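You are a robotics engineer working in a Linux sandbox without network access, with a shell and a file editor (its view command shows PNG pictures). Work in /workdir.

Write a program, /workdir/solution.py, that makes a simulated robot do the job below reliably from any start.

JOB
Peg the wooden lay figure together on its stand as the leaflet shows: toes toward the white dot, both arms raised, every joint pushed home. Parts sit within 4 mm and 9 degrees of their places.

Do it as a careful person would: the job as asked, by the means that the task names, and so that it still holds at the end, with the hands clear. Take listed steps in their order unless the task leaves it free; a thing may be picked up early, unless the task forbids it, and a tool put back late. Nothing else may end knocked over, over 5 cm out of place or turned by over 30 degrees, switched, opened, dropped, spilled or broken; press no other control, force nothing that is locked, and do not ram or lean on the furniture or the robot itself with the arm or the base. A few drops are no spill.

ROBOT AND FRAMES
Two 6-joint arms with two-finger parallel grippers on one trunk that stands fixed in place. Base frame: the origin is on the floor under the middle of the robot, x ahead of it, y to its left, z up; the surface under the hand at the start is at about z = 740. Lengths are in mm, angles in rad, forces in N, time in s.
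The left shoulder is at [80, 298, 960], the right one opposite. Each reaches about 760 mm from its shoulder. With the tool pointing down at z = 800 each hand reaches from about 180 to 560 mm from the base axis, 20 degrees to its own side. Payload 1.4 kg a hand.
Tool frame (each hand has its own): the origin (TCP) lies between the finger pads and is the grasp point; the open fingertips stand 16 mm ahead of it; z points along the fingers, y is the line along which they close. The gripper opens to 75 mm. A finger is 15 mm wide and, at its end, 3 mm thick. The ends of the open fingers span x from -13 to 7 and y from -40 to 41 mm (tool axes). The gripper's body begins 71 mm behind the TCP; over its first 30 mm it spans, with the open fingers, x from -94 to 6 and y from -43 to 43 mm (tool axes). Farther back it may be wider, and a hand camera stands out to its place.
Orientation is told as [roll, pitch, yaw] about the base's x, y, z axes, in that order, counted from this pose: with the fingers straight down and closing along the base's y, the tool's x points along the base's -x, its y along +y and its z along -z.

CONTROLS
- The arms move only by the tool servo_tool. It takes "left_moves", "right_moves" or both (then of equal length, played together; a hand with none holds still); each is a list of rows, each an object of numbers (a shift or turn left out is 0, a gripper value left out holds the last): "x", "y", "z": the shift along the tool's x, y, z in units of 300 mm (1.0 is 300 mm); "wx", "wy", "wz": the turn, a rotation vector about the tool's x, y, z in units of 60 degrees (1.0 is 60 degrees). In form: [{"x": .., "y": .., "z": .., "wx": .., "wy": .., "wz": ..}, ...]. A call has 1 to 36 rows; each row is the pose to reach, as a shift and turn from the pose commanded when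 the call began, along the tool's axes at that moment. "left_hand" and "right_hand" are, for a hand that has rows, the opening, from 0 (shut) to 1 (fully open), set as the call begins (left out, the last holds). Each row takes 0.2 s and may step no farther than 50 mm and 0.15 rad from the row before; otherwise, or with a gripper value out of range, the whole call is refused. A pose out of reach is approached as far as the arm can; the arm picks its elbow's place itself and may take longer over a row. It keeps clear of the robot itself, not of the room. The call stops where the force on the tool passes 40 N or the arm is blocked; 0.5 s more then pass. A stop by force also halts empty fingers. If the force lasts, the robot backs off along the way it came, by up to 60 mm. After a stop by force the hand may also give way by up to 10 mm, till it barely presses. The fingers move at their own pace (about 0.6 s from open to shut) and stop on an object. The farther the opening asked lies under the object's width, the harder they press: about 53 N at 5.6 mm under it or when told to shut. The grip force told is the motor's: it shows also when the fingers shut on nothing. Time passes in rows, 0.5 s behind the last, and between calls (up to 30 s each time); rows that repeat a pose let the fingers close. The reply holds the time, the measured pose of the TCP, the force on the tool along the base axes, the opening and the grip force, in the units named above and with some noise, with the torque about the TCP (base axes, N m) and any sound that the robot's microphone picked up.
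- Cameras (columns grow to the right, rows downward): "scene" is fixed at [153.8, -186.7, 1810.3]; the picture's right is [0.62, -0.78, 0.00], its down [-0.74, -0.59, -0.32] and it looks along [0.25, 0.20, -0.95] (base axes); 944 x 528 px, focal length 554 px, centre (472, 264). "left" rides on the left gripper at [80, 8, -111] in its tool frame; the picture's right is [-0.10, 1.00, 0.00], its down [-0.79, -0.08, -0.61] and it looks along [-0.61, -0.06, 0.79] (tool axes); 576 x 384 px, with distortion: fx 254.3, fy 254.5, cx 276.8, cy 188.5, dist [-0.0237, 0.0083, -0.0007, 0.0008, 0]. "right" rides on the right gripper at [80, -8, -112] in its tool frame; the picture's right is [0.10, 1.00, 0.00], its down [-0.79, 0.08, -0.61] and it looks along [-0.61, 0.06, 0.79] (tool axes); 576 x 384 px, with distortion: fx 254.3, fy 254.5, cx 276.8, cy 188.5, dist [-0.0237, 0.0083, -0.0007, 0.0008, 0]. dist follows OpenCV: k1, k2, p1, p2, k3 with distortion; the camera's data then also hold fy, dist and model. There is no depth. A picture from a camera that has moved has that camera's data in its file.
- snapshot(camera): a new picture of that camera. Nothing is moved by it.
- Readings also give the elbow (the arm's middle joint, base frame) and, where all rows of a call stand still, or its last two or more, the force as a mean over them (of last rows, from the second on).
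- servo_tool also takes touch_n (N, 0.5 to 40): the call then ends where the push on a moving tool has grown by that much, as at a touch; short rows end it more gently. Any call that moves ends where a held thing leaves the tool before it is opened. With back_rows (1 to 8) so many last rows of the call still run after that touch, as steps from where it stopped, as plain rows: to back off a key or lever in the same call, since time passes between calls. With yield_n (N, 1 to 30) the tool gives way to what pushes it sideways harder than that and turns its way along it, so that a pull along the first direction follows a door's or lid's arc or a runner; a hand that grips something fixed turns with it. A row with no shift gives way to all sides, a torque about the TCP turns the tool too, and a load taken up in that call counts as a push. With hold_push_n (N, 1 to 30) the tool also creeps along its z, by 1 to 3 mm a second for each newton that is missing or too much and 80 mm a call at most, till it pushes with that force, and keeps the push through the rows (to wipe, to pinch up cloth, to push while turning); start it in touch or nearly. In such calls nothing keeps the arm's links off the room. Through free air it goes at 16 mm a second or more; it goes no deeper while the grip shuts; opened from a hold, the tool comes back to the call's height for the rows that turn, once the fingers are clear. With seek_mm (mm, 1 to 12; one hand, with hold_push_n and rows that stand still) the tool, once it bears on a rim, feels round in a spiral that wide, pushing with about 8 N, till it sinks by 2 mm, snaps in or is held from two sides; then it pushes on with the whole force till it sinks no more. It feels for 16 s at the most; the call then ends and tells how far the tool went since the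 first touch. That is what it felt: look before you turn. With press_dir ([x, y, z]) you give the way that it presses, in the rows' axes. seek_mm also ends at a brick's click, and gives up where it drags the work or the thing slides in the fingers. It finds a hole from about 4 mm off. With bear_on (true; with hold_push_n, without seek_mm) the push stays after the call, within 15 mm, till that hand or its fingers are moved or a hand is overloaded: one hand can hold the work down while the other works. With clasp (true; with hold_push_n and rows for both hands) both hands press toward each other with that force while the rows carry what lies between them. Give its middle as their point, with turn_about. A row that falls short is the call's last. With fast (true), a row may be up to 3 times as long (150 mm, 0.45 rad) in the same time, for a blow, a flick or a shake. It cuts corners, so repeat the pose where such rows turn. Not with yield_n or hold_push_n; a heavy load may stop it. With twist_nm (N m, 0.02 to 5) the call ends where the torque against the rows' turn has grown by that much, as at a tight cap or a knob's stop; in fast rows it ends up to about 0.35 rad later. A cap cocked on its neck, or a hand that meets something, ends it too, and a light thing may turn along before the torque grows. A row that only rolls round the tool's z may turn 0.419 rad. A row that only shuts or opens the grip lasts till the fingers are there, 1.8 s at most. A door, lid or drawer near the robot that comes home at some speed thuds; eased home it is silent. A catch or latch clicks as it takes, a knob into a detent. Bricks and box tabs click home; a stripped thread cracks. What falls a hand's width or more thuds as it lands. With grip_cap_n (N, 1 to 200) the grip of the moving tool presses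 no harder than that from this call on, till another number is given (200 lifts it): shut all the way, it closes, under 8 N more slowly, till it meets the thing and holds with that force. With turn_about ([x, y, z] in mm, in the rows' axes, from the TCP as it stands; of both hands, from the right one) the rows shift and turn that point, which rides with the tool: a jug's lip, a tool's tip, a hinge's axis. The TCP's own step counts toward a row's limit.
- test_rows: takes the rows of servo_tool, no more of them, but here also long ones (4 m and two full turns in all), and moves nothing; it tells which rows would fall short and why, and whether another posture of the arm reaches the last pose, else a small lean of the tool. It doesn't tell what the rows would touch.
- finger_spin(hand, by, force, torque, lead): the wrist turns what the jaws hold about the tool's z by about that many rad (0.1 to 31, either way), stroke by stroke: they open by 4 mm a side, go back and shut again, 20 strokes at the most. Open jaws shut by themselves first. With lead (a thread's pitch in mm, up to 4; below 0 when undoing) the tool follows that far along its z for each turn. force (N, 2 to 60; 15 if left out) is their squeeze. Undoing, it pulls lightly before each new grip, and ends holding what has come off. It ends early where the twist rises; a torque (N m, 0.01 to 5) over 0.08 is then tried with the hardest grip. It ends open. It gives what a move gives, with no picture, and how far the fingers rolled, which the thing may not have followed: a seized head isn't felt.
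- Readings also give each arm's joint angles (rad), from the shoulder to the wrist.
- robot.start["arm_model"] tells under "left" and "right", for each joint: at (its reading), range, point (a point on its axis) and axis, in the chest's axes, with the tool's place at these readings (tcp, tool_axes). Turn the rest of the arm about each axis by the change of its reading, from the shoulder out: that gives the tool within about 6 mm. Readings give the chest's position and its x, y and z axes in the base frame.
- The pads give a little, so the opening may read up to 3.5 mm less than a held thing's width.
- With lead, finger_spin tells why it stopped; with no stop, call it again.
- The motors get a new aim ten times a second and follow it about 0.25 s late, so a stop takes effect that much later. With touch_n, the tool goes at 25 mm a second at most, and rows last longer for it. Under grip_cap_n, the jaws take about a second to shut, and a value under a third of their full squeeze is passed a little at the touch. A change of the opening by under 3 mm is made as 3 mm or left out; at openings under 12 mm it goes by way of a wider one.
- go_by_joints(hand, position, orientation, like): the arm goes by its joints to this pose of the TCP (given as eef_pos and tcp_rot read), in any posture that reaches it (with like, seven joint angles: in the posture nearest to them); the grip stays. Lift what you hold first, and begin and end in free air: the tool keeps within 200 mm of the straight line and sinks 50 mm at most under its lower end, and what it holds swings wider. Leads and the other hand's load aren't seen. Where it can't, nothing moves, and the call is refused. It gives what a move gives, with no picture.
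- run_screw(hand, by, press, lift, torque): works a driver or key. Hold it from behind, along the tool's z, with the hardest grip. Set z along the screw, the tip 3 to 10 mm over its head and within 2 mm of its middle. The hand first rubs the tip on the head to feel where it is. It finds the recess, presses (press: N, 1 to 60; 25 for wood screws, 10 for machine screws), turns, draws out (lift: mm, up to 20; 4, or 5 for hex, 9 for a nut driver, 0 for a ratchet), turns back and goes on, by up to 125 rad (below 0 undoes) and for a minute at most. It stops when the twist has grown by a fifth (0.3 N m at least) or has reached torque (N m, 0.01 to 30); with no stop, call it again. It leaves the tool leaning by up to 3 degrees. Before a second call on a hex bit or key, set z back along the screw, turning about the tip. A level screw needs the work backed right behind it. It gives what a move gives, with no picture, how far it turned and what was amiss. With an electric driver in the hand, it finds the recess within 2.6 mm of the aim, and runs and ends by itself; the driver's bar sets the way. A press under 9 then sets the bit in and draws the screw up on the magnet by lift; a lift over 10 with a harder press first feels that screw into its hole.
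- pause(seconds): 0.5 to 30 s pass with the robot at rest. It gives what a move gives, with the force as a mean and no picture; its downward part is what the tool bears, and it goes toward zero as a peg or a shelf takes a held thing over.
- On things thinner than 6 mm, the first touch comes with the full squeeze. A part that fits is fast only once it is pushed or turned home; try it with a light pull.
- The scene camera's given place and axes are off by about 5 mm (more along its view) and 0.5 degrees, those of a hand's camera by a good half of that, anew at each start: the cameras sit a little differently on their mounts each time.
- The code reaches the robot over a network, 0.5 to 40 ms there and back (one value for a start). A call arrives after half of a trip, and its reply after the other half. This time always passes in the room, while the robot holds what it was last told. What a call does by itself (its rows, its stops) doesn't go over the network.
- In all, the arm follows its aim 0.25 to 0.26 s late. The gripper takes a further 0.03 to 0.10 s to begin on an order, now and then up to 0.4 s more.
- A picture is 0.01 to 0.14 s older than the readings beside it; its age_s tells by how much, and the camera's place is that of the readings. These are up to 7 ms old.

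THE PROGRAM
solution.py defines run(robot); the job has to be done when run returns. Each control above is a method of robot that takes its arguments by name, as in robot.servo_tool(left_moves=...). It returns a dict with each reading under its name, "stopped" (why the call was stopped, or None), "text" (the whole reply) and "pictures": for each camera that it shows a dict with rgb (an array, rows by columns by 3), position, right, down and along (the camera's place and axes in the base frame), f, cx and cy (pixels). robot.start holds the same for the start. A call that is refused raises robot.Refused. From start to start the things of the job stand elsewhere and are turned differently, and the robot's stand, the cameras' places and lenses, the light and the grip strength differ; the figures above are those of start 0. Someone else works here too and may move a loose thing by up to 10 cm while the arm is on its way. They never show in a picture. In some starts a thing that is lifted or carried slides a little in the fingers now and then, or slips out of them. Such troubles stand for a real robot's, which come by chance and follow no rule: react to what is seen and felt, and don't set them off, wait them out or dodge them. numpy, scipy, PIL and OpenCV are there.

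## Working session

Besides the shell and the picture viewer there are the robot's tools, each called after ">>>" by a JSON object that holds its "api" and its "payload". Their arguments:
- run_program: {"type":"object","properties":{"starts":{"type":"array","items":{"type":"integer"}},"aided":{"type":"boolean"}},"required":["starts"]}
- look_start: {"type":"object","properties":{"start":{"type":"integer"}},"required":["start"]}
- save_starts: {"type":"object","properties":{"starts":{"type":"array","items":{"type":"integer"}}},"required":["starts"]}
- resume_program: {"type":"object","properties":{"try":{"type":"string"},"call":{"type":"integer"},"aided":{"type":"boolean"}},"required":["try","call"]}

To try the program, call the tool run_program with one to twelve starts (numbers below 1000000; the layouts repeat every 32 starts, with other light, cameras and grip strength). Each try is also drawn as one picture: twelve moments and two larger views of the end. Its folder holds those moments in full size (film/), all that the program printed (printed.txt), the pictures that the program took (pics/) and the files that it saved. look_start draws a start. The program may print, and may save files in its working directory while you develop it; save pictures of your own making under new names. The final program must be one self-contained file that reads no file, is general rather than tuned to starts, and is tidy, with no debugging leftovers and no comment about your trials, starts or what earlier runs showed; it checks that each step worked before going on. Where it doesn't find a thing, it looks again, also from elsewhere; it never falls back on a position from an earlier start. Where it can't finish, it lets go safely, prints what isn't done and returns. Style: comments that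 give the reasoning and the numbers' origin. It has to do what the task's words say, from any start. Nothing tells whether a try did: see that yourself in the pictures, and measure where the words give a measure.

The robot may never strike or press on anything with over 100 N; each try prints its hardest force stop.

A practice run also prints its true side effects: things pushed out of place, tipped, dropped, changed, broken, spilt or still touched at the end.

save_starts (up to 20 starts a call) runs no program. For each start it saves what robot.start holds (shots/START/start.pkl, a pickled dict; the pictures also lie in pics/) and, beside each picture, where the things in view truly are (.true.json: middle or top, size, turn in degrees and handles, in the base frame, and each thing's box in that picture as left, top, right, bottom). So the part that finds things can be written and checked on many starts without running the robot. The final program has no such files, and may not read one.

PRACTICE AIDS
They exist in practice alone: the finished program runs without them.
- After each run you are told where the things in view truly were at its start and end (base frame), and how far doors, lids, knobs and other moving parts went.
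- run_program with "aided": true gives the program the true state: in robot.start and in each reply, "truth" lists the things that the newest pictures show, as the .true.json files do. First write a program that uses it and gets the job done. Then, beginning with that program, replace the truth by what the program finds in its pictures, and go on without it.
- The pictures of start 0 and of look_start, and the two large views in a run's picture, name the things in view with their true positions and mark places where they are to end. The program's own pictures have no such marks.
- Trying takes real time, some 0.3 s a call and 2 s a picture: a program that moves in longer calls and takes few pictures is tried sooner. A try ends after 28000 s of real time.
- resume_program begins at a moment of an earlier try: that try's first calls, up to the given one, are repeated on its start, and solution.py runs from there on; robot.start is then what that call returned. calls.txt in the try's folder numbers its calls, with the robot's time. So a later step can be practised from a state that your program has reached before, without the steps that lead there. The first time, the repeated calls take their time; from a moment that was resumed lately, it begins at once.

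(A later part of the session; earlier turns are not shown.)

```bash
cd /workdir; cat src/s6_hand.py src/s7_plan.py src/s8_bench.py
```

```text
# ---------------------------------------------------------------------------------------------
# The arms: their bulk, and moving them despite soft, sticky joints
# ---------------------------------------------------------------------------------------------

def ball_row(a, b, radius, count):
    return np.c_[np.linspace(a, b, count), np.full(count, radius)]


def box_distance(points, low, high):
    outside = np.maximum(low - points, points - high)
    return norm(np.maximum(outside, 0)) + np.minimum(outside.max(-1), 0)


# A finger is a wedge. By its z in the tool frame: how far it reaches toward -x, and its thickness.
WEDGE_Z = (-50, -42, -31, -22, -11, 0, 10, 16)
WEDGE_X = (-94, -66, -52, -44, -34, -24, -15, -8)
WEDGE_THICK = (23.5, 21, 16, 12.5, 8.2, 5.7, 3.8, 3)
# Balls (x, y, z, radius) that cover the links, by joint frame, as seen with the other hand's camera.
LINK_BALLS = {1: ball_row((0, 0, 60), (0, 0, 264), 46, 5),
              2: ball_row((-50, 0, 40), (-60, 0, 245), 42, 6),
              3: np.array([(0, 0, 35, 42), (-48, 0, 68, 44), (-78, 0, 68, 44)]),
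              6: np.r_[ball_row((-45, 0, -100), (-45, 0, -185), 32, 4), [(-85, 0, -93, 20)],
                       ball_row((-5, 0, -120), (65, 0, -120), 12, 5)]}
CAMERA_BALL = np.array([84, 8, -119, 17])
# The plate that both arms stand on, in the base frame, with 10 mm to spare.
TRUNK_LOW, TRUNK_HIGH = np.array([-200, -445, 790]), np.array([178, 445, 880])

# The stand's disc and the ring of blocks that hold it: radius and height.
STAND_TIERS = ((65, 18), (84, 8))
LEAFLET_LOW, LEAFLET_HIGH = np.array([-12, -230, -10]), np.array([150, 230, 320])
LEAFLET = shift(123, -260, TABLE_Z) @ turn(1, 30 * DEG)
# N m per rad between a command and its motor, from pressing on the mat: the wrist is very soft.
STIFFNESS = np.array([380., 400, 330, 12, 12, 12])


def jaw_distance(p, opening):
    """The distance of points, in the tool frame, from the fingers and the gripper's front."""
    x, z, out = p[..., 0], p[..., 2], abs(p[..., 1]) - opening / 2
    beyond = np.stack([np.maximum(x - 6.5, 0.75 * (np.interp(z, WEDGE_Z, WEDGE_X) - x)),
                       np.maximum(-out, 0.94 * (out - np.interp(z, WEDGE_Z, WEDGE_THICK))),
                       np.maximum(z - 16.5, -60 - z)], -1)
    finger = norm(np.maximum(beyond, 0)) + np.minimum(beyond.max(-1), 0)
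    wide = max(45, opening / 2 + 24)
    return np.minimum(finger, box_distance(p, np.array([-96, -wide, -86]), np.array([7, wide, -49])))


def jaw_points(opening):
    """Points along the edges of the fingers and the gripper's front."""
    half, wide = opening / 2, max(45, opening / 2 + 24)
    points = [(x, s * (half + y), z) for z, back, thick in zip(WEDGE_Z, WEDGE_X, WEDGE_THICK)
              for x in (6.5, back) for y in (0, thick) for s in (1, -1) if y or z > -20]
    return np.array(points + list(itertools.product((-96, -45, 7), (-wide, 0, wide), (-49, -86))), float)


@functools.cache
def jaw_shape(opening, whole):
    """The gripper as it hides things in pictures: its fingers and front, or the whole of it."""
    points = jaw_points(opening)
    pieces = [points[(points[:, 1] * s > 0) & (points[:, 2] > -45)] for s in (1, -1)]
    pieces.append(points[points[:, 2] < -45])
    if whole:
        pieces += [block((-80, -34, -215), (-10, 34, -86)), block((-10, -25, -138), (102, 25, -100))]
    return Shape('gripper', 0, [], *[Piece(corners, OTHER) for corners in pieces])


def give(joints, point, force):
    """How far the commands must lie beyond the joints to press with a force (N, root's axes) at a point."""
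    return (force @ jacobian(joints, point)[..., :3, :]) / 1000 / STIFFNESS


def subdivide(path, step, swing):
    """The joint path with points between, at most step mm and swing rad apart at the tool."""
    path = np.asarray(path)
    out = [path[:1]]
    for a, b in zip(path[:-1], path[1:]):
        tools = forward(np.linspace(a, b, 9))
        moves = gap(tools[:-1], tools[1:])
        size = max(8 * norm(moves[:, :3]).max() / step, 8 * norm(moves[:, 3:]).max() * DEG / swing,
                   abs(b - a).max() / (1.3 * swing))
        out.append(np.linspace(a, b, int(np.ceil(max(size, 1))) + 1)[1:])
    return np.concatenate(out)


class Hand:
    """One arm. It is moved by true joint angles, which become rows for the robot's own kinematics."""

    def __init__(self, robot, name):
        self.robot, self.name, self.side = robot, name, SIDE[name]
        self.cal = Calibration(self.side)
        first_joint = robot.start['arm_model'][name]['point'][0]
        self.base = shift(*np.round(robot.start['chest position']) + [first_joint[0], first_joint[1], 0])
        self.command = self.told_pose(robot.start)
        self.reading = np.r_[backward(inv(self.base) @ self.command), np.zeros(6)]
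        # How far each joint stops short of its command, going down and going up; learnt while moving.
        self.friction = np.tile(np.array([.2, .25, .25, .6, .55, .6]) * DEG, (2, 1))
        self.opening, self.astray = 75., False
        # The part in the fingers, and its pose in the tool frame.
        self.held = self.hold = None
        self.note(robot.start)

    def told_pose(self, reply):
        M = shift(*reply[self.name + '_eef_pos'])
        M[:3, :3] = Rotation.from_euler('xyz', reply[self.name + '_tcp_rot']).as_matrix() @ np.diag([-1, 1, -1])
        return M

    def leaned(self, reading, q):
        """The reading after the motors have gone to q: they cross their play before the links follow."""
        return np.r_[q, np.clip(reading[6:] + (q - reading[:6]) / self.cal.play, -1, 1)]

    def note(self, reply):
        a, s = reply[self.name + '_joint angles'], -self.side
        q = np.array([s * a[0], a[1], a[3], a[4], s * (a[5] - np.pi / 2), s * a[6]])
        by_pose = backward(inv(self.base) @ self.told_pose(reply))
        self.reading = self.leaned(self.reading, (q + by_pose) / 2 if abs(q - by_pose).max() < 0.005 else q)
        self.angles = list(a)
        self.width = reply[self.name + '_grip_width']
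        self.squeeze = reply[self.name + '_finger_force']
        self.force = np.array(reply[self.name + '_force'], float)

    @property
    def joints(self):
        return self.cal.joints(self.reading)

    @property
    def pose(self):
        return self.cal.tool(self.joints)

    @property
    def from_base(self):
        return self.cal.root @ inv(self.base)

    def look(self, picture=None):
        """A new picture, placed by the calibration. Its camera data are the finest reading there is."""
        view = View(picture or self.robot.snapshot(camera=self.name)['pictures'][self.name])
        self.reading = self.leaned(self.reading, backward(inv(self.base) @ view.told @ inv(nominal_mount(self.side))))
        view.hand, view.reading, view.opening = self, self.reading, self.width
        self.cal.place(view)
        return view

    def balls(self, joints):
        frames = link_frames(joints)
        balls = [(frames[k], b) for k, b in LINK_BALLS.items()] + [(frames[6], CAMERA_BALL[None] * [1, self.side, 1, 1])]
        return (np.concatenate([carry(self.cal.root @ F, b[:, :3]) for F, b in balls], -2),
                np.concatenate([b[:, 3] for _, b in balls]))

    def bulk(self, joints=None):
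        """The whole arm as balls, for the other arm to keep away from."""
        joints = self.joints if joints is None else joints
        centres, radii = self.balls(joints)
        jaws = carry(self.cal.tool(joints), jaw_points(self.width))
        return np.r_[np.c_[centres, radii], np.c_[jaws, np.full(len(jaws), 8.)]]

    def send(self, commands, opening=None, **options):
        """Plays motor angles, one set to a row; returns the last reply."""
        if opening is not None:
            self.opening = opening
            options[self.name + '_hand'] = float(np.clip(opening / 75, 0, 1))
        commands = subdivide(np.r_[backward(inv(self.base) @ self.command)[None], commands], 48, 0.145)[1:]
        poses = self.base @ forward(commands)
        for first in range(0, len(poses), 36):
            batch = poses[first:first + 36]
            rows = [dict(zip(('x', 'y', 'z', 'wx', 'wy', 'wz'), map(float, v)))
                    for v in gap(self.command, batch) / [300, 300, 300, 60, 60, 60]]
            reply = self.robot.servo_tool(**{self.name + '_moves': rows}, **options)
            self.command = self.told_pose(reply) if 'pose is now the measured' in reply['text'] else batch[-1]
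            if 'out of reach' in reply['text'] and not reply['stopped']:
                self.command, self.astray = self.told_pose(reply), True
                reply['stopped'] = 'out of reach'
            if reply['stopped']:
                break
        return reply

    def anchor(self):
        """Rows count from the commanded pose, which is not told after a row fell short. This sets it."""
        self.astray = False
        angles = Rotation.from_matrix(self.command[:3, :3] @ np.diag([-1, 1, -1])).as_euler('xyz')
        try:
            self.note(self.robot.go_by_joints(hand=self.name, position=self.command[:3, 3].tolist(),
                                              orientation=angles.tolist(), like=self.angles))
        except self.robot.Refused:
            self.astray = True

    def plan_motors(self, path):
        """For each step of a path: the command that overcomes friction and play, and the reading to come."""
        reading, joints, commands = self.reading, self.joints, []
        for goal, bend in zip(path, self.cal.bend(path)):
            way = np.clip((goal - joints) / (0.04 * DEG), -1, 1)
            lean = reading[6:] + abs(way) * (np.sign(way) - reading[6:])
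            reading, joints = np.r_[goal - bend + self.cal.play * lean, lean], goal
            commands.append(reading[:6] + way * np.where(way > 0, self.friction[1], self.friction[0]))
        return np.array(commands), reading, way

    def follow(self, path, opening=None, step=38., swing=0.11, rest=0, learn=True, **options):
        """Goes through true joint angles. Returns why it was stopped, or None."""
        path = subdivide(np.r_[self.joints[None], np.atleast_2d(path)], step, swing)[1:]
        commands, expected, way = self.plan_motors(path)
        reply = self.send(np.r_[commands, np.repeat(commands[-1:], rest, 0)], opening, **options)
        if not reply['stopped']:
            self.reading = expected
        self.note(reply)
        short = (expected[:6] - self.reading[:6]) * way
        if learn and not reply['stopped'] and abs(short).max() < DEG:
            self.friction += 0.25 * short * np.array([way < -0.9, way > 0.9])
        return reply['stopped']

    def line(self, start, goal, spacing=10.):
        """The joint path along the straight line between two tool poses."""
        way = gap(start, goal)
        count = int(np.ceil(max(norm(way[:3]) / spacing, norm(way[3:]) / 5, 1)))
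        return self.cal.solve(start @ motion(way * np.linspace(0, 1, count + 1)[1:, None]))

    def set_opening(self, opening, **options):
        """Moves the fingers alone: a row that stands still lasts until they are there."""
        reply = self.send(backward(inv(self.base) @ self.command)[None], opening, **options)
        self.note(reply)
        return reply['stopped']


class Space:
    """What one arm has to keep clear of: balls, the table, the mat, the leaflet and the trunk."""

    def __init__(self, hand, balls, leaflet):
        self.hand, self.balls = hand, balls
        self.boxes = [(np.eye(4), np.array([-900, -900, -100]), np.array([900, 900, TABLE_Z])),
                      (np.eye(4), np.r_[MAT_LOW, -100], np.r_[MAT_HIGH, 0]),
                      (inv(hand.from_base), TRUNK_LOW, TRUNK_HIGH),
                      (inv(leaflet), LEAFLET_LOW, LEAFLET_HIGH)]

    def clearance(self, joints, opening, load=None):
        """The least distance (mm) for each posture. The load is balls in the tool frame.

        The calibration is poorer away from the fingers, so the links count as 4 mm nearer."""
        hand = self.hand
        least = np.empty(len(joints))
        for first in range(0, len(joints), 400):
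            some = joints[first:first + 400]
            tools = hand.cal.tool(some)
            centres, radii = hand.balls(some)
            radii = radii + 4
            # The upper arm's five balls stand on the trunk.
            points, sizes = np.concatenate([centres[:, 5:], carry(tools, jaw_points(opening))], 1), radii[5:]
            sizes = np.r_[sizes, np.zeros(points.shape[1] - len(sizes))]
            if load is not None:
                held = carry(tools, load[:, :3])
                centres, radii = np.concatenate([centres, held], 1), np.r_[radii, load[:, 3]]
                points, sizes = np.concatenate([points, held], 1), np.r_[sizes, load[:, 3]]
            found = [(box_distance(carry(M, points), low, high) - sizes).min(1) for M, low, high in self.boxes]
            out = norm(points[..., :2])
            found += [(np.maximum(out - radius, points[..., 2] - top) - sizes).min(1) for radius, top in STAND_TIERS]
            near = cKDTree(points.reshape(-1, 3)[::2]).query(self.balls[:, :3])[0] - self.balls[:, 3]
            balls = self.balls[(near < 110) | (self.balls[:, 2] > 150)]
            if len(balls):
                found.append((jaw_distance(carry(inv(tools), balls[:, :3]), opening) - balls[:, 3]).min(1))
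                square = (centres ** 2).sum(-1)[..., None] + (balls[:, :3] ** 2).sum(-1) - 2 * centres @ balls[:, :3].T
                found.append((np.sqrt(np.maximum(square, 0)) - radii[:, None] - balls[:, 3]).min((1, 2)))
            least[first:first + 400] = np.min(found, 0)
        return least

    def free(self, path, opening, load, margin):
        """Whether a joint path keeps the margin; near its ends it may be as tight as they are."""
        path = subdivide(path, 9, 0.05)
        room = self.clearance(path, opening, load)
        steps = np.arange(len(path))
        allowed = np.minimum(margin, np.minimum(room[0] - 0.5 + 1.5 * steps, room[-1] - 0.5 + 1.5 * steps[::-1]))
        return (room >= allowed).all()

    def route(self, start, goal, opening, load=None, margin=14.):
        """A joint path between two postures: straight if that is free, else the shortest detour found."""
        if self.free([start, goal], opening, load, margin):
            return np.array([start, goal])
        cal, random = self.hand.cal, np.random.default_rng(0)
        ends = cal.tool(np.array([start, goal]))

        def retreats(joints, tool):
            """Postures near an end: higher up, drawn back along the fingers, and so on."""
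            moves = np.r_[[UP * d for d in (40, 90, 150)], [-tool[:3, 2] * d for d in (50, 110)],
                          random.normal(0, 55, (14, 3)) + 35 * UP - 50 * tool[:3, 2]]
            options = cal.solve(placed(np.tile(tool, (len(moves), 1, 1)), tool[:3, 3] + moves))
            options = options[slack(options) > 0.03]
            return [joints] + [q for q in options[self.clearance(options, opening, load) > margin][:9]
                               if self.free([joints, q], opening, load, margin)]

        folded = [None] + [np.array([q1, -0.2, 1.9, 0.9, 0, (start[5] + goal[5]) / 2])
                           for q1 in ((start[0] + goal[0]) / 2, start[0], goal[0], 0.3 * self.hand.side)]
        paths = [np.array([q for q in (start, a, via, b, goal) if q is not None])
                 for a, via, b in itertools.product(retreats(start, ends[0]), folded, retreats(goal, ends[1]))]
        paths.sort(key=lambda path: norm(np.diff(path, axis=0) * [2, 2, 1.5, 1, 1, .7]).sum())
        for path in paths[:250]:
            path = path[np.r_[True, abs(np.diff(path, axis=0)).max(1) > 0]]
            if self.clearance((path[1:] + path[:-1]) / 2, opening, load).min() > 0 and self.free(path, opening, load, margin):
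                return path
        return None


# ---------------------------------------------------------------------------------------------
# Choosing a grasp that serves where a part is and where it has to go
# ---------------------------------------------------------------------------------------------

HEADINGS = np.arange(24) * 15 * DEG
PITCHES = np.arange(-60, 121, 7.5) * DEG
# Where a part's grip lies on the pads (x and z in the tool frame), and what that costs: low parts
# need the very tip, which holds less well.
PADS = ((-4, 4, 0.), (0, 9, 0.5), (2, 12, 1.2))
# The fingers are this much wider than the part when they come to take it, and when they leave it.
TAKE_ROOM, LEAVE_ROOM = 20., 10.
FIRM_PUSH = 27.


@functools.cache
def grasps(shape):
    """Tool poses in the part's frame by variant and heading, each variant's width, and their costs."""
    tools, widths, costs = [], [], []
    for (height, closing, width, rank), (x, z, cost), pitch in itertools.product(shape.grips, PADS, PITCHES):
        G = shift(z=height) @ tool_axes(HEADINGS, pitch) @ shift(-x, 0, -z)
        fits = jaw_distance(carry(inv(G), shape.corners), width).min(1) > -1.2
        if closing is not None:
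            fits &= abs(G[:, :3, 1] @ closing) > 0.99
        tools.append(G)
        widths.append(width)
        costs.append(np.where(fits, cost + rank, np.inf))
    return np.array(tools), np.array(widths), np.array(costs)


def backed(tools, distance):
    """The tool drawn back from a part, halfway between upward and along the fingers."""
    return placed(tools, tools[..., :3, 3] + distance * unit(UP - tools[..., :3, 2]))


class Station:
    """What each grasp of a part costs one hand at one pose. Reach is worked out for all of them at
    once, clearance only for those that come into question."""

    def __init__(self, space, body, seat=False):
        self.space, self.hand, self.body, self.seat = space, space.hand, body, seat
        tools, self.widths, costs = grasps(body.shape)
        self.tools = body.pose @ tools
        self.cost, self.checked = np.full(costs.shape, np.inf), np.zeros(costs.shape, bool)
        usable = np.isfinite(costs) & (self.tools[..., 2, 2] < 0.3)
        cal = self.hand.cal
        joints = cal.solve(self.tools[usable])
        room, cost = slack(joints), costs[usable] / 2
        if seat:
            # A push needs room for the commands, and the less it loads the soft wrist the better.
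            beyond = give(joints, carry(inv(cal.root), body.pose[:3, 3]), -FIRM_PUSH * UP)
            room = np.minimum(room, slack(joints + beyond) + 0.05)
            cost = cost + 5 * norm(beyond)
        self.cost[usable] = np.where(room > 0.06, cost + 6 * np.maximum(0.35 - room, 0), np.inf)

    def check(self, variants, headings):
        """Adds the cost of tight places on the way to these grasps and up from them."""
        fresh = np.zeros_like(self.checked)
        fresh[variants, headings] = True
        fresh &= ~self.checked
        self.checked |= fresh
        for width in np.unique(self.widths[fresh.any(1)]):
            some = fresh & (self.widths == width)[:, None]
            opening = min(width + (LEAVE_ROOM if self.seat else TAKE_ROOM), 75)
            tools = self.tools[some]
            way = np.stack([backed(tools, d) for d in (0, 12, 28, 50)] + [shift(z=z) @ tools for z in (16, 34)], 1)
            joints = self.hand.cal.solve(way)
            room = self.space.clearance(joints.reshape(-1, 6), opening).reshape(len(tools), -1).min(1)
            own = self.body.balls
            by_itself = (jaw_distance(carry(inv(way[:, :4]), own[:, :3]), opening) - own[:, 3]).min((1, 2))
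            fine = (room > 2) & (by_itself > 1) & (slack(joints).min(1) > 0.03)
            self.cost[some] += np.where(fine, 0.04 * np.maximum(10 - room, 0) ** 2, np.inf)


def match(source, goal, thorough=True):
    """The cheapest grasp for both stations: cost, variant, heading, and the goal's turn about its z."""
    period = source.body.shape.period
    turns = np.arange(0, 24, max(round(period / HEADINGS[1]), 1))
    while True:
        total = source.cost[:, :, None] + goal.cost[:, (np.arange(24)[:, None] + turns) % 24]
        best = np.argpartition(total, range(60) if thorough else 0, axis=None)[:60]
        best = best[np.isfinite(total.flat[best])]
        if not len(best):
            return np.inf, None, None, None
        k, a, m = np.unravel_index(best, total.shape)
        b = (a + turns[m]) % 24
        if not thorough or source.checked[k[0], a[0]] and goal.checked[k[0], b[0]]:
            return total.flat[best[0]], k[0], a[0], HEADINGS[turns[m[0]]]
        source.check(k, a)
        goal.check(k, b)


# ---------------------------------------------------------------------------------------------
# The bench: what stands where, and getting the arms and their cameras about among it
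# ---------------------------------------------------------------------------------------------

# What the survey looks at with the left hand (the right one mirrors it): the place on the mat, the
# distance, and the turn from the arm's own direction and the dip of the line of sight in degrees.
SURVEY = (((-125, 300), 300, 0, 80), ((-125, 260), 300, 45, 58), ((35, 300), 310, 30, 60),
          ((135, 280), 310, -17, 55), ((105, 120), 310, 30, 50), ((-25, 100), 300, -30, 62),
          ((-135, 80), 300, -17, 82), ((-95, 170), 290, -45, 48), ((5, 220), 330, 0, 36))
PIN_BALLS = np.c_[PINS, np.full(len(PINS), 4.)]


def sight(hand, target, distance, heading, dip, below=19 * DEG):
    """Tool poses whose camera sees the target below the fingers, where they hide nothing."""
    heading, dip, distance = np.broadcast_arrays(heading, dip, distance)
    tools = tool_axes(heading, 52.3 * DEG - dip + below)
    way = np.stack([np.cos(heading) * np.cos(dip), np.sin(heading) * np.cos(dip), -np.sin(dip)], -1)
    return placed(tools, target - distance[..., None] * way - tools[..., :3, :3] @ hand.cal.mount[:3, 3])


class Bench:
    def __init__(self, robot):
        self.robot = robot
        self.hands = [Hand(robot, name) for name in SIDE]
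        self.stand = Body(STAND, turn(2, -np.pi / 2), (2, 2, .2, .2, .2, 5))
        self.loose, self.seated = [], {}
        # Until the survey has found the parts, anything up to a thigh's height may stand anywhere.
        self.unknown = np.c_[grid(np.arange(-260, 260, 80), np.arange(-440, 441, 80), [0]), np.full(84, 90.)]

    def other(self, hand):
        return self.hands[hand is self.hands[0]]

    @property
    def figure(self):
        return [self.stand] + list(self.seated.values())

    def space(self, hand, without=(), alone=False):
        """The room for one arm; alone leaves out the other arm, which can be sent away."""
        balls = [body.balls for body in self.figure + self.loose if body not in without] + [PIN_BALLS, self.unknown]
        if not alone:
            balls.append(self.other(hand).bulk() + [0, 0, 0, 12])
        return Space(hand, np.concatenate(balls), LEAFLET)

    def look(self, hand, picture=None, learn=True):
        """A picture, placed by the arm's calibration and the pins in it, from which the calibration learns."""
        view, cal, other = hand.look(picture), hand.cal, self.other(hand)
        if hand.width > 74 and len(cal.mount_fits) < 7:
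            cal.learn_mount(view)
            cal.place(view)
        view.evidence = match_pins(view, 6 if len(cal.evidence) < 2 else 4) if learn else None
        if view.evidence:
            cal.learn(view.reading, view.evidence)
            cal.place(view)
            apply_evidence(view, view.evidence)
        view.own_jaws = [Body(jaw_shape(round(hand.width), False), inv(cal.mount))]
        view.other_jaws = [Body(jaw_shape(round(other.width), True), other.pose)]
        return view

    def travel(self, hand, joints, opening=None):
        """Takes the arm through free air to a posture."""
        if hand.astray:
            hand.anchor()
        load = None if hand.held is None else moved_balls(hand.hold, hand.held.shape.balls)
        width = max(hand.width, opening or 0)
        path = self.space(hand).route(hand.joints, joints, width, load)
        if path is None and not self.parked(self.other(hand)) and self.other(hand).held is None:
            self.park(self.other(hand), ask=False)
            path = self.space(hand).route(hand.joints, joints, width, load)
        if path is None:
            raise Trouble(f'the {hand.name} arm finds no free way')
        stopped = hand.follow(path[1:], opening, rest=1)
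        if stopped:
            raise Trouble(f'the {hand.name} arm was stopped on its way: {stopped}')

    def parking(self, hand):
        return hand.cal.solve(hand.from_base @ placed(tool_axes(0.35 * hand.side, 0.2), (255, 390 * hand.side, 1000)))

    def parked(self, hand):
        return abs(hand.joints - self.parking(hand)).max() < 0.1

    def park(self, hand, ask=True):
        if not self.parked(hand):
            self.travel(hand, self.parking(hand))

    def find_board(self, hand):
        """Looks from high up, going by the robot's own frame, until two pictures have shown the pins."""
        views = [self.look(hand, self.robot.start['pictures'][hand.name])]
        for place, heading, pitch in (((330, 230, 1010), -.1, .2), ((380, 150, 1020), -.3, .3),
                                      ((300, 330, 1000), .1, .2), ((270, 130, 1000), -.4, 0),
                                      ((400, 260, 1010), 0, .1), ((260, 240, 990), -.2, 0)):
            if len(hand.cal.evidence) >= 2:
                break
            tool = placed(tool_axes(heading * hand.side, pitch), np.array(place) * [1, hand.side, 1])
            hand.follow(backward(inv(hand.base) @ tool), rest=1)
            views.append(self.look(hand))
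        if len(hand.cal.evidence) < 2:
            raise Trouble(f'the {hand.name} camera does not find the board')
        hand.follow(self.parking(hand))
        return views

    def survey(self, hand):
        """Pictures of one half of the table from many sides."""
        views = []
        for place, distance, swing, dip in SURVEY:
            target = np.array([place[0], place[1] * hand.side, 0.])
            out = target - hand.cal.root[:3, 3]
            share, change = grid([1, .7, .4, 0], [0, 8, -8, 16, -16]).T
            joints = hand.cal.solve(sight(hand, target, distance, np.arctan2(out[1], out[0]) +
                                          share * swing * hand.side * DEG, (dip + change) * DEG))
            fine = (slack(joints) > 0.06) & (self.space(hand).clearance(joints, 75) > 15)
            if fine.any():
                try:
                    self.travel(hand, joints[fine.argmax()], 75)
                except Trouble:
                    continue
                views.append(self.look(hand))
        self.park(hand)
        return views
```

```bash
cd /workdir; cat dev/e6.py dev/rec.py dev/lib.py dev/offline.py dev/mk.sh; tail -70 runs/010_start0/out.txt
```

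```text
CEN={'foot':(0,-14,16.5),'arm':(26.2,0,14.5)}
BYNAME={s.name:s for s in SHAPES+[STAND]}
def pic(view,bodies,name):
    im=cv2.resize(view.rgb,None,fx=2,fy=2,interpolation=cv2.INTER_CUBIC)
    for b in bodies:
        if not view.shows(b.centre,b.shape.radius): continue
        p,_,_=visible_outline(view,b,bodies)
        for q in view.project(carry(b.pose,p))*2+.5: cv2.circle(im,tuple(np.round(q*16).astype(int).tolist()),12,(0,255,0),-1,cv2.LINE_AA,4)
    cv2.imwrite(name+'.jpg',im[::-1,::-1,::-1])
class Exp(Bench):
    def truth(s):
        T=s.robot.snapshot(camera='scene')['truth'];return [t for t in T]
    def show(s,names):
        say('   truth',[(t['name'][7:],np.round(np.array(t['centre'])-s.origin).tolist(),t['yaw'],t['tilt']) for t in s.truth() if t['name'][7:] in names+['stand'] and norm((np.array(t['centre'])-s.origin)[:2])<120])
    def start(s):
        views=[v for h in s.hands for v in s.find_board(h)]
        for h in s.hands: views+=s.survey(h)
        for v in views:
            v.hand.cal.place(v)
            if v.evidence: apply_evidence(v,v.evidence)
        s.truth()
        T=list({(t['name'],tuple(t['centre'])):t for e in LOG for t in e['r'].get('truth',[]) if e['kind']!='start'}.values())
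        b=[t for t in T if t['name']=='figure board'][0]['centre'];s.origin=np.array([b[0]+60,b[1],751.])
        for t in T:
            n=t['name'][7:]
            if n in BYNAME and n!='stand':
                R=turn(2,t['yaw']*DEG);M=placed(R,np.array(t['centre'])-s.origin-R[:3,:3]@np.array(CEN.get(n,(0,0,0))));M[2,3]=t['foot_top_z'][0]-751
                s.loose.append(Body(BYNAME[n],M,(1.5,1.5,.2,.2,.2,2)))
        s.unknown=np.zeros((0,4));fit([s.stand],views,s.loose);say('stand',gap(turn(2,-np.pi/2),s.stand.pose),s.stand.support);s.stand.spread=np.array([.5,.5,.2,.2,.2,1])
    def slot(s,i):
        sh,par,off,yaw=STEPS[i];return (s.stand if par is None else s.seated[par]).pose@shift(*off)@turn(2,yaw)
    def plan(s,i):
        best=(np.inf,)
        for h in s.hands:
            for part in s.loose:
                if part.shape is STEPS[i][0]:
                    sp=s.space(h,[part],True);m=match(Station(sp,part),Station(sp,Body(part.shape,s.slot(i)),True))
                    if m[0]<best[0]: best=m+(h,part)
        return best
    def settle(s,h,tool,tol=.8):
        for k in range(3):
            st=h.follow(h.line(h.pose,tool),rest=1,learn=k==0)
            if st or norm(gap(h.pose,tool)[:3])<tol: break
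        return st
    def pick(s,h,part,G,width):
        s.travel(h,h.cal.solve(backed(part.pose@G,50)),min(width+TAKE_ROOM,75))
        v=s.look(h);p0=part.pose;fit([part],[v],s.loose+s.figure);say('  pre',gap(p0,part.pose),part.support,part.points)
        s.settle(h,part.pose@G,1.5);v=s.look(h);fit([part],[v],s.loose+s.figure,keep_views=True);say('  at',gap(part.pose@G,v.pose@inv(h.cal.mount)),part.support)
        hold=inv(v.pose@inv(h.cal.mount))@part.pose
        h.set_opening(0);say('  width',h.width,width,h.squeeze);s.loose.remove(part);h.held,h.hold=part,hold
        h.follow(h.line(h.pose,shift(z=34)@h.pose),rest=1);s.measure_hold(h,s.look(h),(1.5,1.5,1.5,3,3,4));say('  hold',gap(inv(G),h.hold),part.support,part.points,np.sqrt(np.diag(part.cov)))
    def measure_hold(s,h,v,spread):
        part=h.held;tool=v.pose@inv(h.cal.mount);part.pose,part.spread=tool@h.hold,np.array(spread,float);cov=v.cov;v.cov=np.eye(6)*1e-6
        fit([part],[v],s.figure);v.cov=cov;h.hold=inv(tool)@part.pose
    def sense(s,h,i,turn_,name=None,learn=False):
        v=s.look(h,learn=learn);part=h.held
        if not learn: v.cov=v.cov+np.diag([1,1,1,.3,.3,.3])**2
        h0=h.hold;s.measure_hold(h,v,(.7,.7,.7,1.5,1.5,1.5));v0=v.pose
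        for _ in range(2):
            fit(s.figure[-5:],[v],[part]+s.loose+s.figure[:-5],keep_views=True,reaches=(5,3,1.5));part.pose=v.pose@inv(h.cal.mount)@h.hold
        e=gap(s.slot(i)@turn(2,turn_),part.pose)
        if name: pic(v,[part]+s.figure,name)
        say('    e',e,'slip',gap(h0,h.hold),'cam',gap(v0,v.pose),'%.2f'%part.support,[round(b.support,2) for b in s.figure[-2:]]);return v.pose@inv(h.cal.mount)
    def insert(s,h,i,turn_,width,miss=(0,0)):
        part=h.held;seat=lambda z:s.slot(i)@shift(miss[0],miss[1],z)@turn(2,turn_)@inv(h.hold);top=20 if part.shape is PELVIS else 12
        s.travel(h,h.cal.solve(seat(top+22)));s.settle(h,seat(top+4),1.5);fix=np.eye(4)
        for k in range(3):
            tool=s.sense(h,i,turn_,'%02d_hover'%i,True);fix=h.pose@inv(tool);d=gap(tool,seat(top+4))
            if norm(d[:3])<.8 and norm(d[3:])<1: break
            h.follow(h.line(h.pose,fix@seat(top+4)),rest=1,learn=False)
        for z in list(range(top-2,-2,-4)):
            st=h.follow(h.line(h.pose,fix@seat(z),4),rest=1,learn=False);d=gap(fix@seat(z)@h.hold,h.pose@h.hold)
            say('  z',z,'read',d,'F',h.force,st,extra(s.robot.last));s.sense(h,i,turn_)
            if d[2]>2.5: break
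        q0=h.reading[:6];first=h.pose
        for F in (4,8,12,16,20,25,0):
            q=h.reading[:6] if F else q0
            if F: q=q+h.cal.solve(placed(first,np.r_[first[:2,3],h.pose[2,3]]))*0
            r=h.send([q+give(h.joints,carry(inv(h.cal.root),(h.pose@h.hold)[:3,3]),-F*UP)]*3);h.note(r)
            say('  F',F,'read',gap(fix@seat(0)@h.hold,h.pose@h.hold),'F',h.force,h.width,r['stopped'],extra(r));s.sense(h,i,turn_,'%02d_push%d'%(i,F) if F in(12,25) else None)
            if r['stopped']: break
        h.set_opening(min(width+LEAVE_ROOM,75));s.settle(h,backed(h.pose,50),5)
        part.pose,part.spread=s.slot(i)@turn(2,turn_),np.array([1,1,3,1.5,1.5,3.]);h.held=None;v=s.look(h);fit(s.figure[-4:]+[part],[v],s.loose+s.figure[:-4]);pic(v,[part]+s.figure,'%02d_done'%i)
        say('  done',gap(s.slot(i)@turn(2,turn_),part.pose),part.support);part.spread=np.array([.4,.4,.3,.4,.4,1.]);s.seated[i]=part
        if part.shape.period<7: part.pose=part.pose@turn(2,-turn_)
        s.park(h);s.show([part.shape.name])
    def step(s,i,miss=(0,0)):
        t=time.time();b=s.plan(i)
        if b[0]==np.inf: say('no plan',i);return False
        c,k,a,tu,h,part=b;G,W,_=grasps(part.shape);say('STEP',i,part.shape.name,h.name,'cost %.1f variant %d pitch %.0f plan %.1fs'%(c,k//25,PITCHES[k%25]/DEG,time.time()-t),'call',s.robot.n)
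        s.pick(h,part,G[k,a],W[k]);s.insert(h,i,tu,W[k],miss);return True
    def regrasp(s,i):
        best=(np.inf,);opts=[]
        for part in s.loose:
            if part.shape is not STEPS[i][0]: continue
            sp=[s.space(h,[part],True) for h in s.hands];src=[Station(x,part) for x in sp];goal=[Station(x,Body(part.shape,s.slot(i)),True) for x in sp]
            balls=sp[0].balls;spots=grid(np.arange(-170,61,20.),np.arange(-300,301,20.));room=(cdist(spots,balls[:,:2])-balls[:,3]*np.where(balls[:,2]<8,-3,1)).min(1);room=np.minimum(room,norm(spots)-70);chosen=[]
            for j in np.argsort(-room):
                if all(norm(spots[j]-c)>90 for c in chosen) and len(chosen)<6: chosen.append(spots[j])
            for c in chosen:
                for yaw in np.arange(0,part.shape.period or .1,np.pi/6):
                    mid=[Station(x,Body(part.shape,shift(*c)@turn(2,yaw))) for x in sp]
                    opts.append((min(match(src[j],mid[j],False)[0] for j in (0,1))+min(match(mid[j],goal[j],False)[0] for j in (0,1)),part,src,mid,goal))
        for lb,part,src,mid,goal in sorted(opts,key=lambda o:o[0])[:40]:
            if lb>=best[0]: break
            m=min([match(src[j],mid[j])+(j,) for j in (0,1)],key=lambda m:m[0]);c=m[0]+min(match(mid[j],goal[j])[0] for j in (0,1))
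            if c<best[0]: best=(c,m,part,mid[0].body.pose)
        if best[0]==np.inf: say('no regrasp');return False
        c,(_,k,a,tu,j),part,pose=best;h=s.hands[j];G,W,_=grasps(part.shape);say('REGRASP',part.shape.name,h.name,c,pose[:3,3]);s.pick(h,part,G[k,a],W[k]);pose=pose@turn(2,tu)
        s.travel(h,h.cal.solve(shift(z=34)@pose@inv(h.hold)));s.settle(h,shift(z=4)@pose@inv(h.hold));s.settle(h,shift(z=-.5)@pose@inv(h.hold),3);h.set_opening(W[k]+TAKE_ROOM);s.settle(h,backed(h.pose,50),5)
        h.held=None;part.pose,part.spread=pose,np.array([2,2,.2,.2,.2,4]);s.loose.append(part);fit([part],[s.look(h)],s.loose);say('  put',gap(pose,part.pose),part.support);s.park(h);return True
def run(robot):
    robot=Rec(robot);s=Exp(robot);s.start()
    for i in range(7):
        if not(s.step(i) or s.regrasp(i) and s.step(i)): break
import pickle,time
LOG=[]
class Rec:
    """records every call"""
    def __init__(s,robot):
        s._r=robot;s.start=robot.start;s.Refused=robot.Refused;s.n=0;s.tag='';LOG.append(dict(kind='start',r=robot.start))
    def __getattr__(s,name):
        def call(**kw):
            t=time.time();r=getattr(s._r,name)(**kw);s.n+=1;s.last=r
            LOG.append(dict(kind=name,kw=kw,r={k:v for k,v in r.items() if k!="pictures"},n=s.n,real=time.time()-t,tag=s.tag));return r
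        return call
def save(): pickle.dump(LOG,open('log.pkl','wb'))
OUT=open('out.txt','w')
def say(*a): print(*a,file=OUT,flush=True)
np.set_printoptions(precision=2,suppress=True,linewidth=170)
def extra(r): return [l for l in r['text'].split('\n') if not l.startswith(('clock','left_','right_','chest','stops so','left joints','right joints'))]
import os,sys,glob,pickle,time
os.environ['OMP_NUM_THREADS']='1';os.environ['OPENBLAS_NUM_THREADS']='1'
for f in sorted(glob.glob('/workdir/src/s*.py')): exec(compile(open(f).read(),f,'exec'))
np.set_printoptions(precision=2,suppress=True,linewidth=170)
def load(run): return pickle.load(open('/workdir/runs/%s/log.pkl'%run,'rb'))
def sheet(ims,n,name='a',f=1):
    ims=[cv2.resize(i,None,fx=f,fy=f,interpolation=cv2.INTER_CUBIC if f>1 else cv2.INTER_AREA) if f!=1 else i for i in ims]
    H=max(i.shape[0] for i in ims);W=max(i.shape[1] for i in ims)
    ims=[cv2.copyMakeBorder(i if i.ndim==3 else np.dstack([i]*3),0,H-i.shape[0],0,W-i.shape[1],0) for i in ims]
    while len(ims)%n: ims.append(ims[0]*0)
    cv2.imwrite('/workdir/v/%s.png'%name,np.vstack([np.hstack(ims[i:i+n]) for i in range(0,len(ims),n)])[...,::-1])
def views(run):
    D=pickle.load(open('/workdir/runs/%s/views.pkl'%run,'rb'));out=[]
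    for d in D['views']:
        v=View.__new__(View);v.__dict__.update(d);v.cache={};out.append(v)
    D['views']=out;return D
def tpose(D,t):
    st=[u for u in D['truth'] if u['name']=='figure board'][0]
    return np.array(t['centre'])-[st['centre'][0]+60,st['centre'][1],751]
def crop(v,c,r,n=300):
    """upright virtual pinhole view toward c, half width r mm"""
    eye=v.pose[:3,3];d=c-eye;L=norm(d);d=d/L;right=unit(np.cross(d,UP));down=np.cross(d,right)
    g=(np.arange(n)-(n-1)/2)/(n/2)*r;P=c+g[None,:,None]*right+g[:,None,None]*down
    uv=v.project(P).astype(np.float32)
    return cv2.remap(v.rgb,uv[...,0],uv[...,1],cv2.INTER_CUBIC),(lambda Q:(lambda q:np.stack([q@right,q@down],-1)/(q@d)[...,None]*L/r*(n/2)+(n-1)/2)(Q-eye))

def recal(run):
    D=views(run)
    for n in SIDE:
        c=Calibration(SIDE[n]);c.mount=D['cal'][n]['mount'];vs=[v for v in D['views'] if v.name==n]
        for v in vs:
            c.place(v);v.ev=match_pins(v,6 if len(c.evidence)<2 else 4)
            if v.ev: c.learn(v.reading,v.ev)
        for v in vs:
            c.place(v)
            if v.ev: apply_evidence(v,v.ev)
        print(n,len(c.evidence),len(vs),c.x);D['cal'][n]=c.__dict__
    for v in D['views']: v.cache={}
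    D['views']=[v.__dict__ for v in D['views']];pickle.dump(D,open('/workdir/runs/%s/views.pkl'%run,'wb'))
exec(open('/workdir/dev/lib.py').read())
import json
def things(s):
    seen={}
    for c in ['scene','left','right']:
        for t in json.load(open('/workdir/shots/%d/pics/000_%s.true.json'%(s,c)))['things']: seen[(t['name'],tuple(t['centre']))]=t
    return list(seen.values())
class FakeRobot:
    start=pickle.load(open('/workdir/shots/0/start.pkl','rb'))
def fake_hands(sx,sy):
    H=[Hand(FakeRobot,n) for n in SIDE]
    for h in H: h.cal.first_root=shift(60-sx,300*h.side-sy,960-751)
    return H
def slot_poses():
    F=turn(2,-np.pi/2);P=[]
    for sh,par,off,yaw in STEPS: P.append((F if par is None else P[par])@shift(*off)@turn(2,yaw))
    return F,P
#!/bin/bash
cd /workdir; (echo "import os;os.environ['OMP_NUM_THREADS']='1';os.environ['OPENBLAS_NUM_THREADS']='1'"; cat src/s*.py; for f in "$@"; do cat dev/$f.py; echo; done) > solution.py
mkdir -p /tmp/imp; cd /tmp/imp; python3 -c "exec(compile(open('/workdir/solution.py').read(),'solution.py','exec')); print('import ok')"
  F 12 read [-4.07  2.04 -5.12  0.24  1.27 -0.36] F [-1.5  0.5 10.2] 24.8 None []
    e [-4.03  0.46 -4.87  0.37  1.06 -0.61] slip [-0.18 -0.01  0.    0.02 -0.   -0.09] cam [-0.35 -0.79  0.73 -0.09 -0.14  0.14] 0.92 [np.float64(0.49), np.float64(0.53)]
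  F 16 read [-6.36  2.41 -7.    0.47  1.5  -0.52] F [-1.7 -0.2 13.3] 24.8 None []
    e [-7.2   1.4  -5.17 -0.25  1.07 -0.86] slip [-0.02 -0.01 -0.   -0.02  0.05 -0.08] cam [-0.74  0.03 -0.95 -0.28 -0.19 -0.05] 0.94 [np.float64(0.45), np.float64(0.21)]
  F 20 read [-8.37  3.61 -9.21 -0.04  1.7  -0.66] F [ 0.6  0.6 18.5] 24.8 None []
    e [-9.7   1.73 -6.54 -0.57  1.4  -0.8 ] slip [ 0.12 -0.04 -0.01 -0.04 -0.1  -0.01] cam [-1.19  0.8  -2.24 -0.15 -0.08 -0.11] 0.93 [np.float64(0.51), np.float64(0.06)]
  F 25 read [-10.39   4.98 -12.47  -0.14   2.02  -0.72] F [-1.1  0.5 23.9] 24.8 None []
    e [-11.     3.51 -11.16   0.05   1.82  -0.82] slip [ 0.16 -0.09  0.01 -0.09 -0.15  0.  ] cam [-0.32 -0.02 -0.72 -0.01 -0.17  0.23] 0.92 [np.float64(0.29), np.float64(0.17)]
  F 0 read [-1.78 -0.74  0.7  -1.39  0.18 -0.34] F [-3.5 -1.4 -0.6] 24.6 None []
    e [-0.18 -0.18  2.59 -1.67  0.2  -0.01] slip [ 0.33  0.15  0.02  0.11 -0.31  0.1 ] cam [ 0.52  0.93  0.58  0.34  0.15 -0.46] 0.91 [np.float64(0.88), np.float64(0.81)]
  done [-0.02  0.15  0.34 -0.32 -0.6   0.7 ] 0.9438202247191011
   truth [('thigh', [-1.0, -20.0, 142.0], 79.0, 0)]
STEP 5 thigh left cost 0.6 variant 0 pitch 22 plan 0.1s call 261
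  pre [-0.23  0.16 -0.04  0.09 -0.06  0.07] 0.91 95
  at [ 1.19  1.13  0.65  0.04 -0.3  -0.16] 0.943089430894309
  width 24.6 26 53.0
  hold [ 0.92 -0.96  1.27 -1.52 -0.69  2.3 ] 0.9431818181818182 83 [0.25 0.1  0.25 0.11 0.56 2.65]
    e [-0.49 -0.84 14.9   0.08 -0.04  0.36] slip [ 0.21  0.09 -0.05  0.08 -0.1   0.2 ] cam [-0.33 -0.61  0.15 -0.02  0.05 -0.14] 0.85 [np.float64(0.79), np.float64(0.0)]
    e [ 1.17  0.27 18.73  0.41 -0.11  0.3 ] slip [ 0.08 -0.   -0.05 -0.01  0.11  0.21] cam [-0.31 -0.05 -0.12  0.01  0.05 -0.04] 0.88 [np.float64(0.77), np.float64(0.0)]
    e [-0.01  0.66 16.96 -0.23  0.22  0.04] slip [-0.01 -0.04  0.01 -0.01  0.16  0.15] cam [-0.11 -0.12 -0.15 -0.    0.03 -0.04] 0.90 [np.float64(0.72), np.float64(0.0)]
  z 10 read [-0.59  0.51  0.03  0.12  0.17  0.05] F [-1.5  0.  -0.9] None []
    e [-0.35  0.52  9.51  0.03  0.54  0.14] slip [ 0.01  0.02 -0.11  0.01 -0.    0.14] cam [-0.18 -0.34 -0.08  0.24 -0.04 -0.08] 0.87 [np.float64(0.76), np.float64(0.0)]
  z 6 read [ 0.09  0.3  -0.08  0.09 -0.02 -0.13] F [ 4.6 -2.2 -0.6] None []
    e [-0.34  0.31  4.86 -0.11  0.33 -0.07] slip [-0.03 -0.   -0.14 -0.    0.27  0.16] cam [-0.13 -0.64 -0.02  0.15 -0.08 -0.11] 0.86 [np.float64(0.72), np.float64(0.0)]
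  z 2 read [ 0.36  0.51  0.87  0.01 -0.01  0.04] F [ 4.5 -1.5  0. ] None []
    e [-0.26  0.18  1.76  0.04  0.42  0.  ] slip [-0.01 -0.01 -0.09  0.03  0.36  0.09] cam [-0.27 -0.58 -0.21  0.17 -0.02 -0.07] 0.89 [np.float64(0.7), np.float64(0.0)]
  F 4 read [-1.21 -1.35  0.41 -0.27  0.51  0.05] F [ 2.6 -1.6  2.7] 24.6 None []
    e [-1.25 -0.1   0.86 -0.56  0.68  0.08] slip [-0.33 -0.03  0.06 -0.01  0.   -0.01] cam [ 0.55  0.03 -0.49  0.08  0.04 -0.04] 0.89 [np.float64(0.7), np.float64(0.0)]
  F 8 read [-1.37 -0.77 -0.46 -0.69  0.72  0.1 ] F [-3.1  0.9  3.2] 24.6 None []
    e [-0.53  0.12  0.68 -0.58  0.59  0.01] slip [-0.13 -0.01  0.02 -0.    0.17 -0.02] cam [ 0.51  0.74 -0.47 -0.15  0.1   0.1 ] 0.84 [np.float64(0.74), np.float64(0.0)]
  F 12 read [-1.57 -1.01 -2.09 -0.75  0.84  0.04] F [-3.9  0.6  8.6] 24.6 None []
    e [-0.4   0.2  -0.05 -0.49  0.76  0.03] slip [-0.08 -0.06 -0.05 -0.07  0.27  0.04] cam [ 0.79  1.32 -0.64 -0.28  0.18  0.21] 0.89 [np.float64(0.7), np.float64(0.0)]
  F 16 read [-2.93 -1.67 -3.17 -0.63  1.06  0.13] F [ 1.8 -0.3 15.8] 24.6 None []
    e [-2.19 -0.1  -2.32 -0.58  0.89  0.04] slip [-0.09  0.05  0.08  0.05 -0.12 -0.03] cam [ 0.94  0.37 -0.44 -0.06  0.07  0.15] 0.86 [np.float64(0.54), np.float64(0.0)]
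  F 20 read [-3.74 -2.42 -3.88 -0.91  1.12  0.15] F [ 1.  -0.7 19.2] 24.6 None []
    e [-3.38 -0.54 -3.98 -0.64  0.87  0.08] slip [-0.12 -0.05 -0.1  -0.05  0.12  0.02] cam [ 0.87 -0.42  0.24 -0.1   0.13  0.24] 0.79 [np.float64(0.46), np.float64(0.0)]
  F 25 read [-5.19 -3.44 -5.31 -1.18  1.24  0.16] F [-0.4  0.2 21.1] 24.6 None []
    e [-4.98 -1.41 -5.79 -1.32  1.46  0.11] slip [-0.01 -0.   -0.08  0.02  0.27 -0.09] cam [ 0.73 -0.22 -0.14 -0.04  0.17  0.09] 0.69 [np.float64(0.07), np.float64(0.25)]
  F 0 read [ 0.04  3.9   4.08 -0.36  0.61 -0.  ] F [-4.1  1.2 -1.1] 24.6 None []
    e [0.51 2.35 3.93 0.08 0.45 0.19] slip [ 0.08  0.02  0.15 -0.05 -0.09  0.1 ] cam [-0.91  0.01  0.13  0.1   0.23 -0.16] 0.87 [np.float64(0.63), np.float64(0.0)]
  done [ 0.49 -0.12  0.94 -0.09  0.65 -0.52] 0.8524590163934426
   truth [('thigh', [0.0, 19.0, 142.0], -81.0, 0), ('thigh', [-1.0, -20.0, 142.0], 79.0, 0)]
STEP 6 pelvis left cost 2.8 variant 1 pitch -22 plan 0.4s call 303
  pre [ 0.03  0.06 -0.1  -0.01 -0.08 -0.06] 0.9469026548672567 108
  at [-0.86 -0.29 -1.29  0.07 -0.38  0.12] 0.9391891891891891
  width 35.1 36 53.3
  hold [ 0.86 -0.07 -0.34  0.21 -0.8  -0.11] 0.9217391304347826 110 [0.1  0.12 0.17 0.23 0.24 0.21]
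    e [-1.   -0.3  24.38 -0.21  0.16  0.83] slip [-0.   -0.16  0.14 -0.26  0.06  0.63] cam [-0.  0.  0.  0.  0.  0.] 0.92 [np.float64(0.0), np.float64(0.0)]
    e [-0.74 -0.63 24.26 -0.13  0.23  0.18] slip [-0.02 -0.07 -0.04 -0.17 -0.01  0.13] cam [0. 0. 0. 0. 0. 0.] 0.95 [np.float64(0.0), np.float64(0.0)]
    e [ 0.47  2.05 24.52  0.2   0.02  0.01] slip [ 0.    0.01  0.03  0.04  0.02 -0.1 ] cam [0. 0. 0. 0. 0. 0.] 0.95 [np.float64(0.0), np.float64(0.0)]
  z 18 read [ 0.12 -0.12  1.53  0.12 -0.07 -0.01] F [-2.6  1.  -1.7] None []
    e [ 0.82  0.44 20.16  0.29 -0.13 -0.09] slip [-0.01  0.02 -0.02  0.04  0.01  0.06] cam [0. 0. 0. 0. 0. 0.] 0.95 [np.float64(0.0), np.float64(0.0)]
  z 14 read [ 1.05 -0.53  3.24 -0.09 -0.51  0.  ] F [0.2 0.8 5.7] None []
    e [ 1.67  0.04 18.17  0.02 -0.65 -0.08] slip [ 0.02 -0.04 -0.   -0.1  -0.03  0.02] cam [-0.  0. -0.  0.  0.  0.] 0.95 [np.float64(0.0), np.float64(0.0)]
  F 4 read [ 0.57 -0.47 18.48 -0.3  -0.58  0.1 ] F [-3.8  0.9  2.7] 35.1 None []
    e [ 1.12  0.03 18.05 -0.21 -0.59 -0.03] slip [-0.01  0.04 -0.03  0.05  0.   -0.02] cam [0. 0. 0. 0. 0. 0.] 0.95 [np.float64(0.0), np.float64(0.0)]
  F 8 read [-0.   -0.75 17.53 -0.61 -0.33  0.1 ] F [-4.   1.1  5.5] 35.1 None []
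    e [ 0.6  -0.26 17.26 -0.7  -0.37 -0.  ] slip [ 0.02 -0.06 -0.01 -0.16 -0.02  0.02] cam [0. 0. 0. 0. 0. 0.] 0.95 [np.float64(0.0), np.float64(0.0)]
  F 12 read [-1.37 -0.75 15.57 -0.81 -0.23  0.24] F [ 0.2  0.6 12.7] 35.1 None []
    e [-0.85 -0.28 16.21 -0.45 -0.26  0.1 ] slip [-0.01  0.06  0.05  0.18  0.01 -0.03] cam [0. 0. 0. 0. 0. 0.] 0.95 [np.float64(0.0), np.float64(0.0)]
  F 16 read [-2.51 -0.92 14.83 -0.64 -0.13  0.31] F [ 1.4  1.  18.3] 35.1 None []
    e [-1.89 -0.3  15.37 -0.51 -0.18  0.21] slip [ 0.02 -0.    0.02 -0.02 -0.01  0.01] cam [0. 0. 0. 0. 0. 0.] 0.95 [np.float64(0.0), np.float64(0.0)]
  F 20 read [-3.17 -0.92 14.34 -0.78 -0.02  0.37] F [-3.   1.6 19. ] 35.1 None []
    e [-2.67 -0.86 14.25 -0.73 -0.06  0.29] slip [ 0.03 -0.01  0.03  0.   -0.02  0.02] cam [0. 0. 0. 0. 0. 0.] 0.95 [np.float64(0.0), np.float64(0.0)]
  F 25 read [-3.81 -2.68 11.67 -1.2   0.14  0.41] F [-2.7 -0.1 22.7] 35.1 None []
    e [-1.67 -2.27 11.98 -1.04 -0.11  0.15] slip [ 0.02  0.01  0.05  0.01 -0.03 -0.07] cam [ 0.1  -1.   -0.42  0.19 -0.04  0.06] 0.95 [np.float64(0.0), np.float64(0.0)]
  F 0 read [-0.09 -0.23 18.95 -0.1  -1.02  0.18] F [3.6 0.3 4.4] 35.1 None []
    e [ 0.58 -0.   19.    0.   -1.04  0.07] slip [-0.05 -0.01 -0.11 -0.04  0.03  0.02] cam [-0. -0.  0.  0.  0.  0.] 0.95 [np.float64(0.0), np.float64(0.0)]
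  done [-0.8   0.56 -3.45 -0.46 -0.88 -0.34] 0.2823529411764706
   truth [('pelvis', [2.0, 22.0, 195.0], -91.0, 8)]
```

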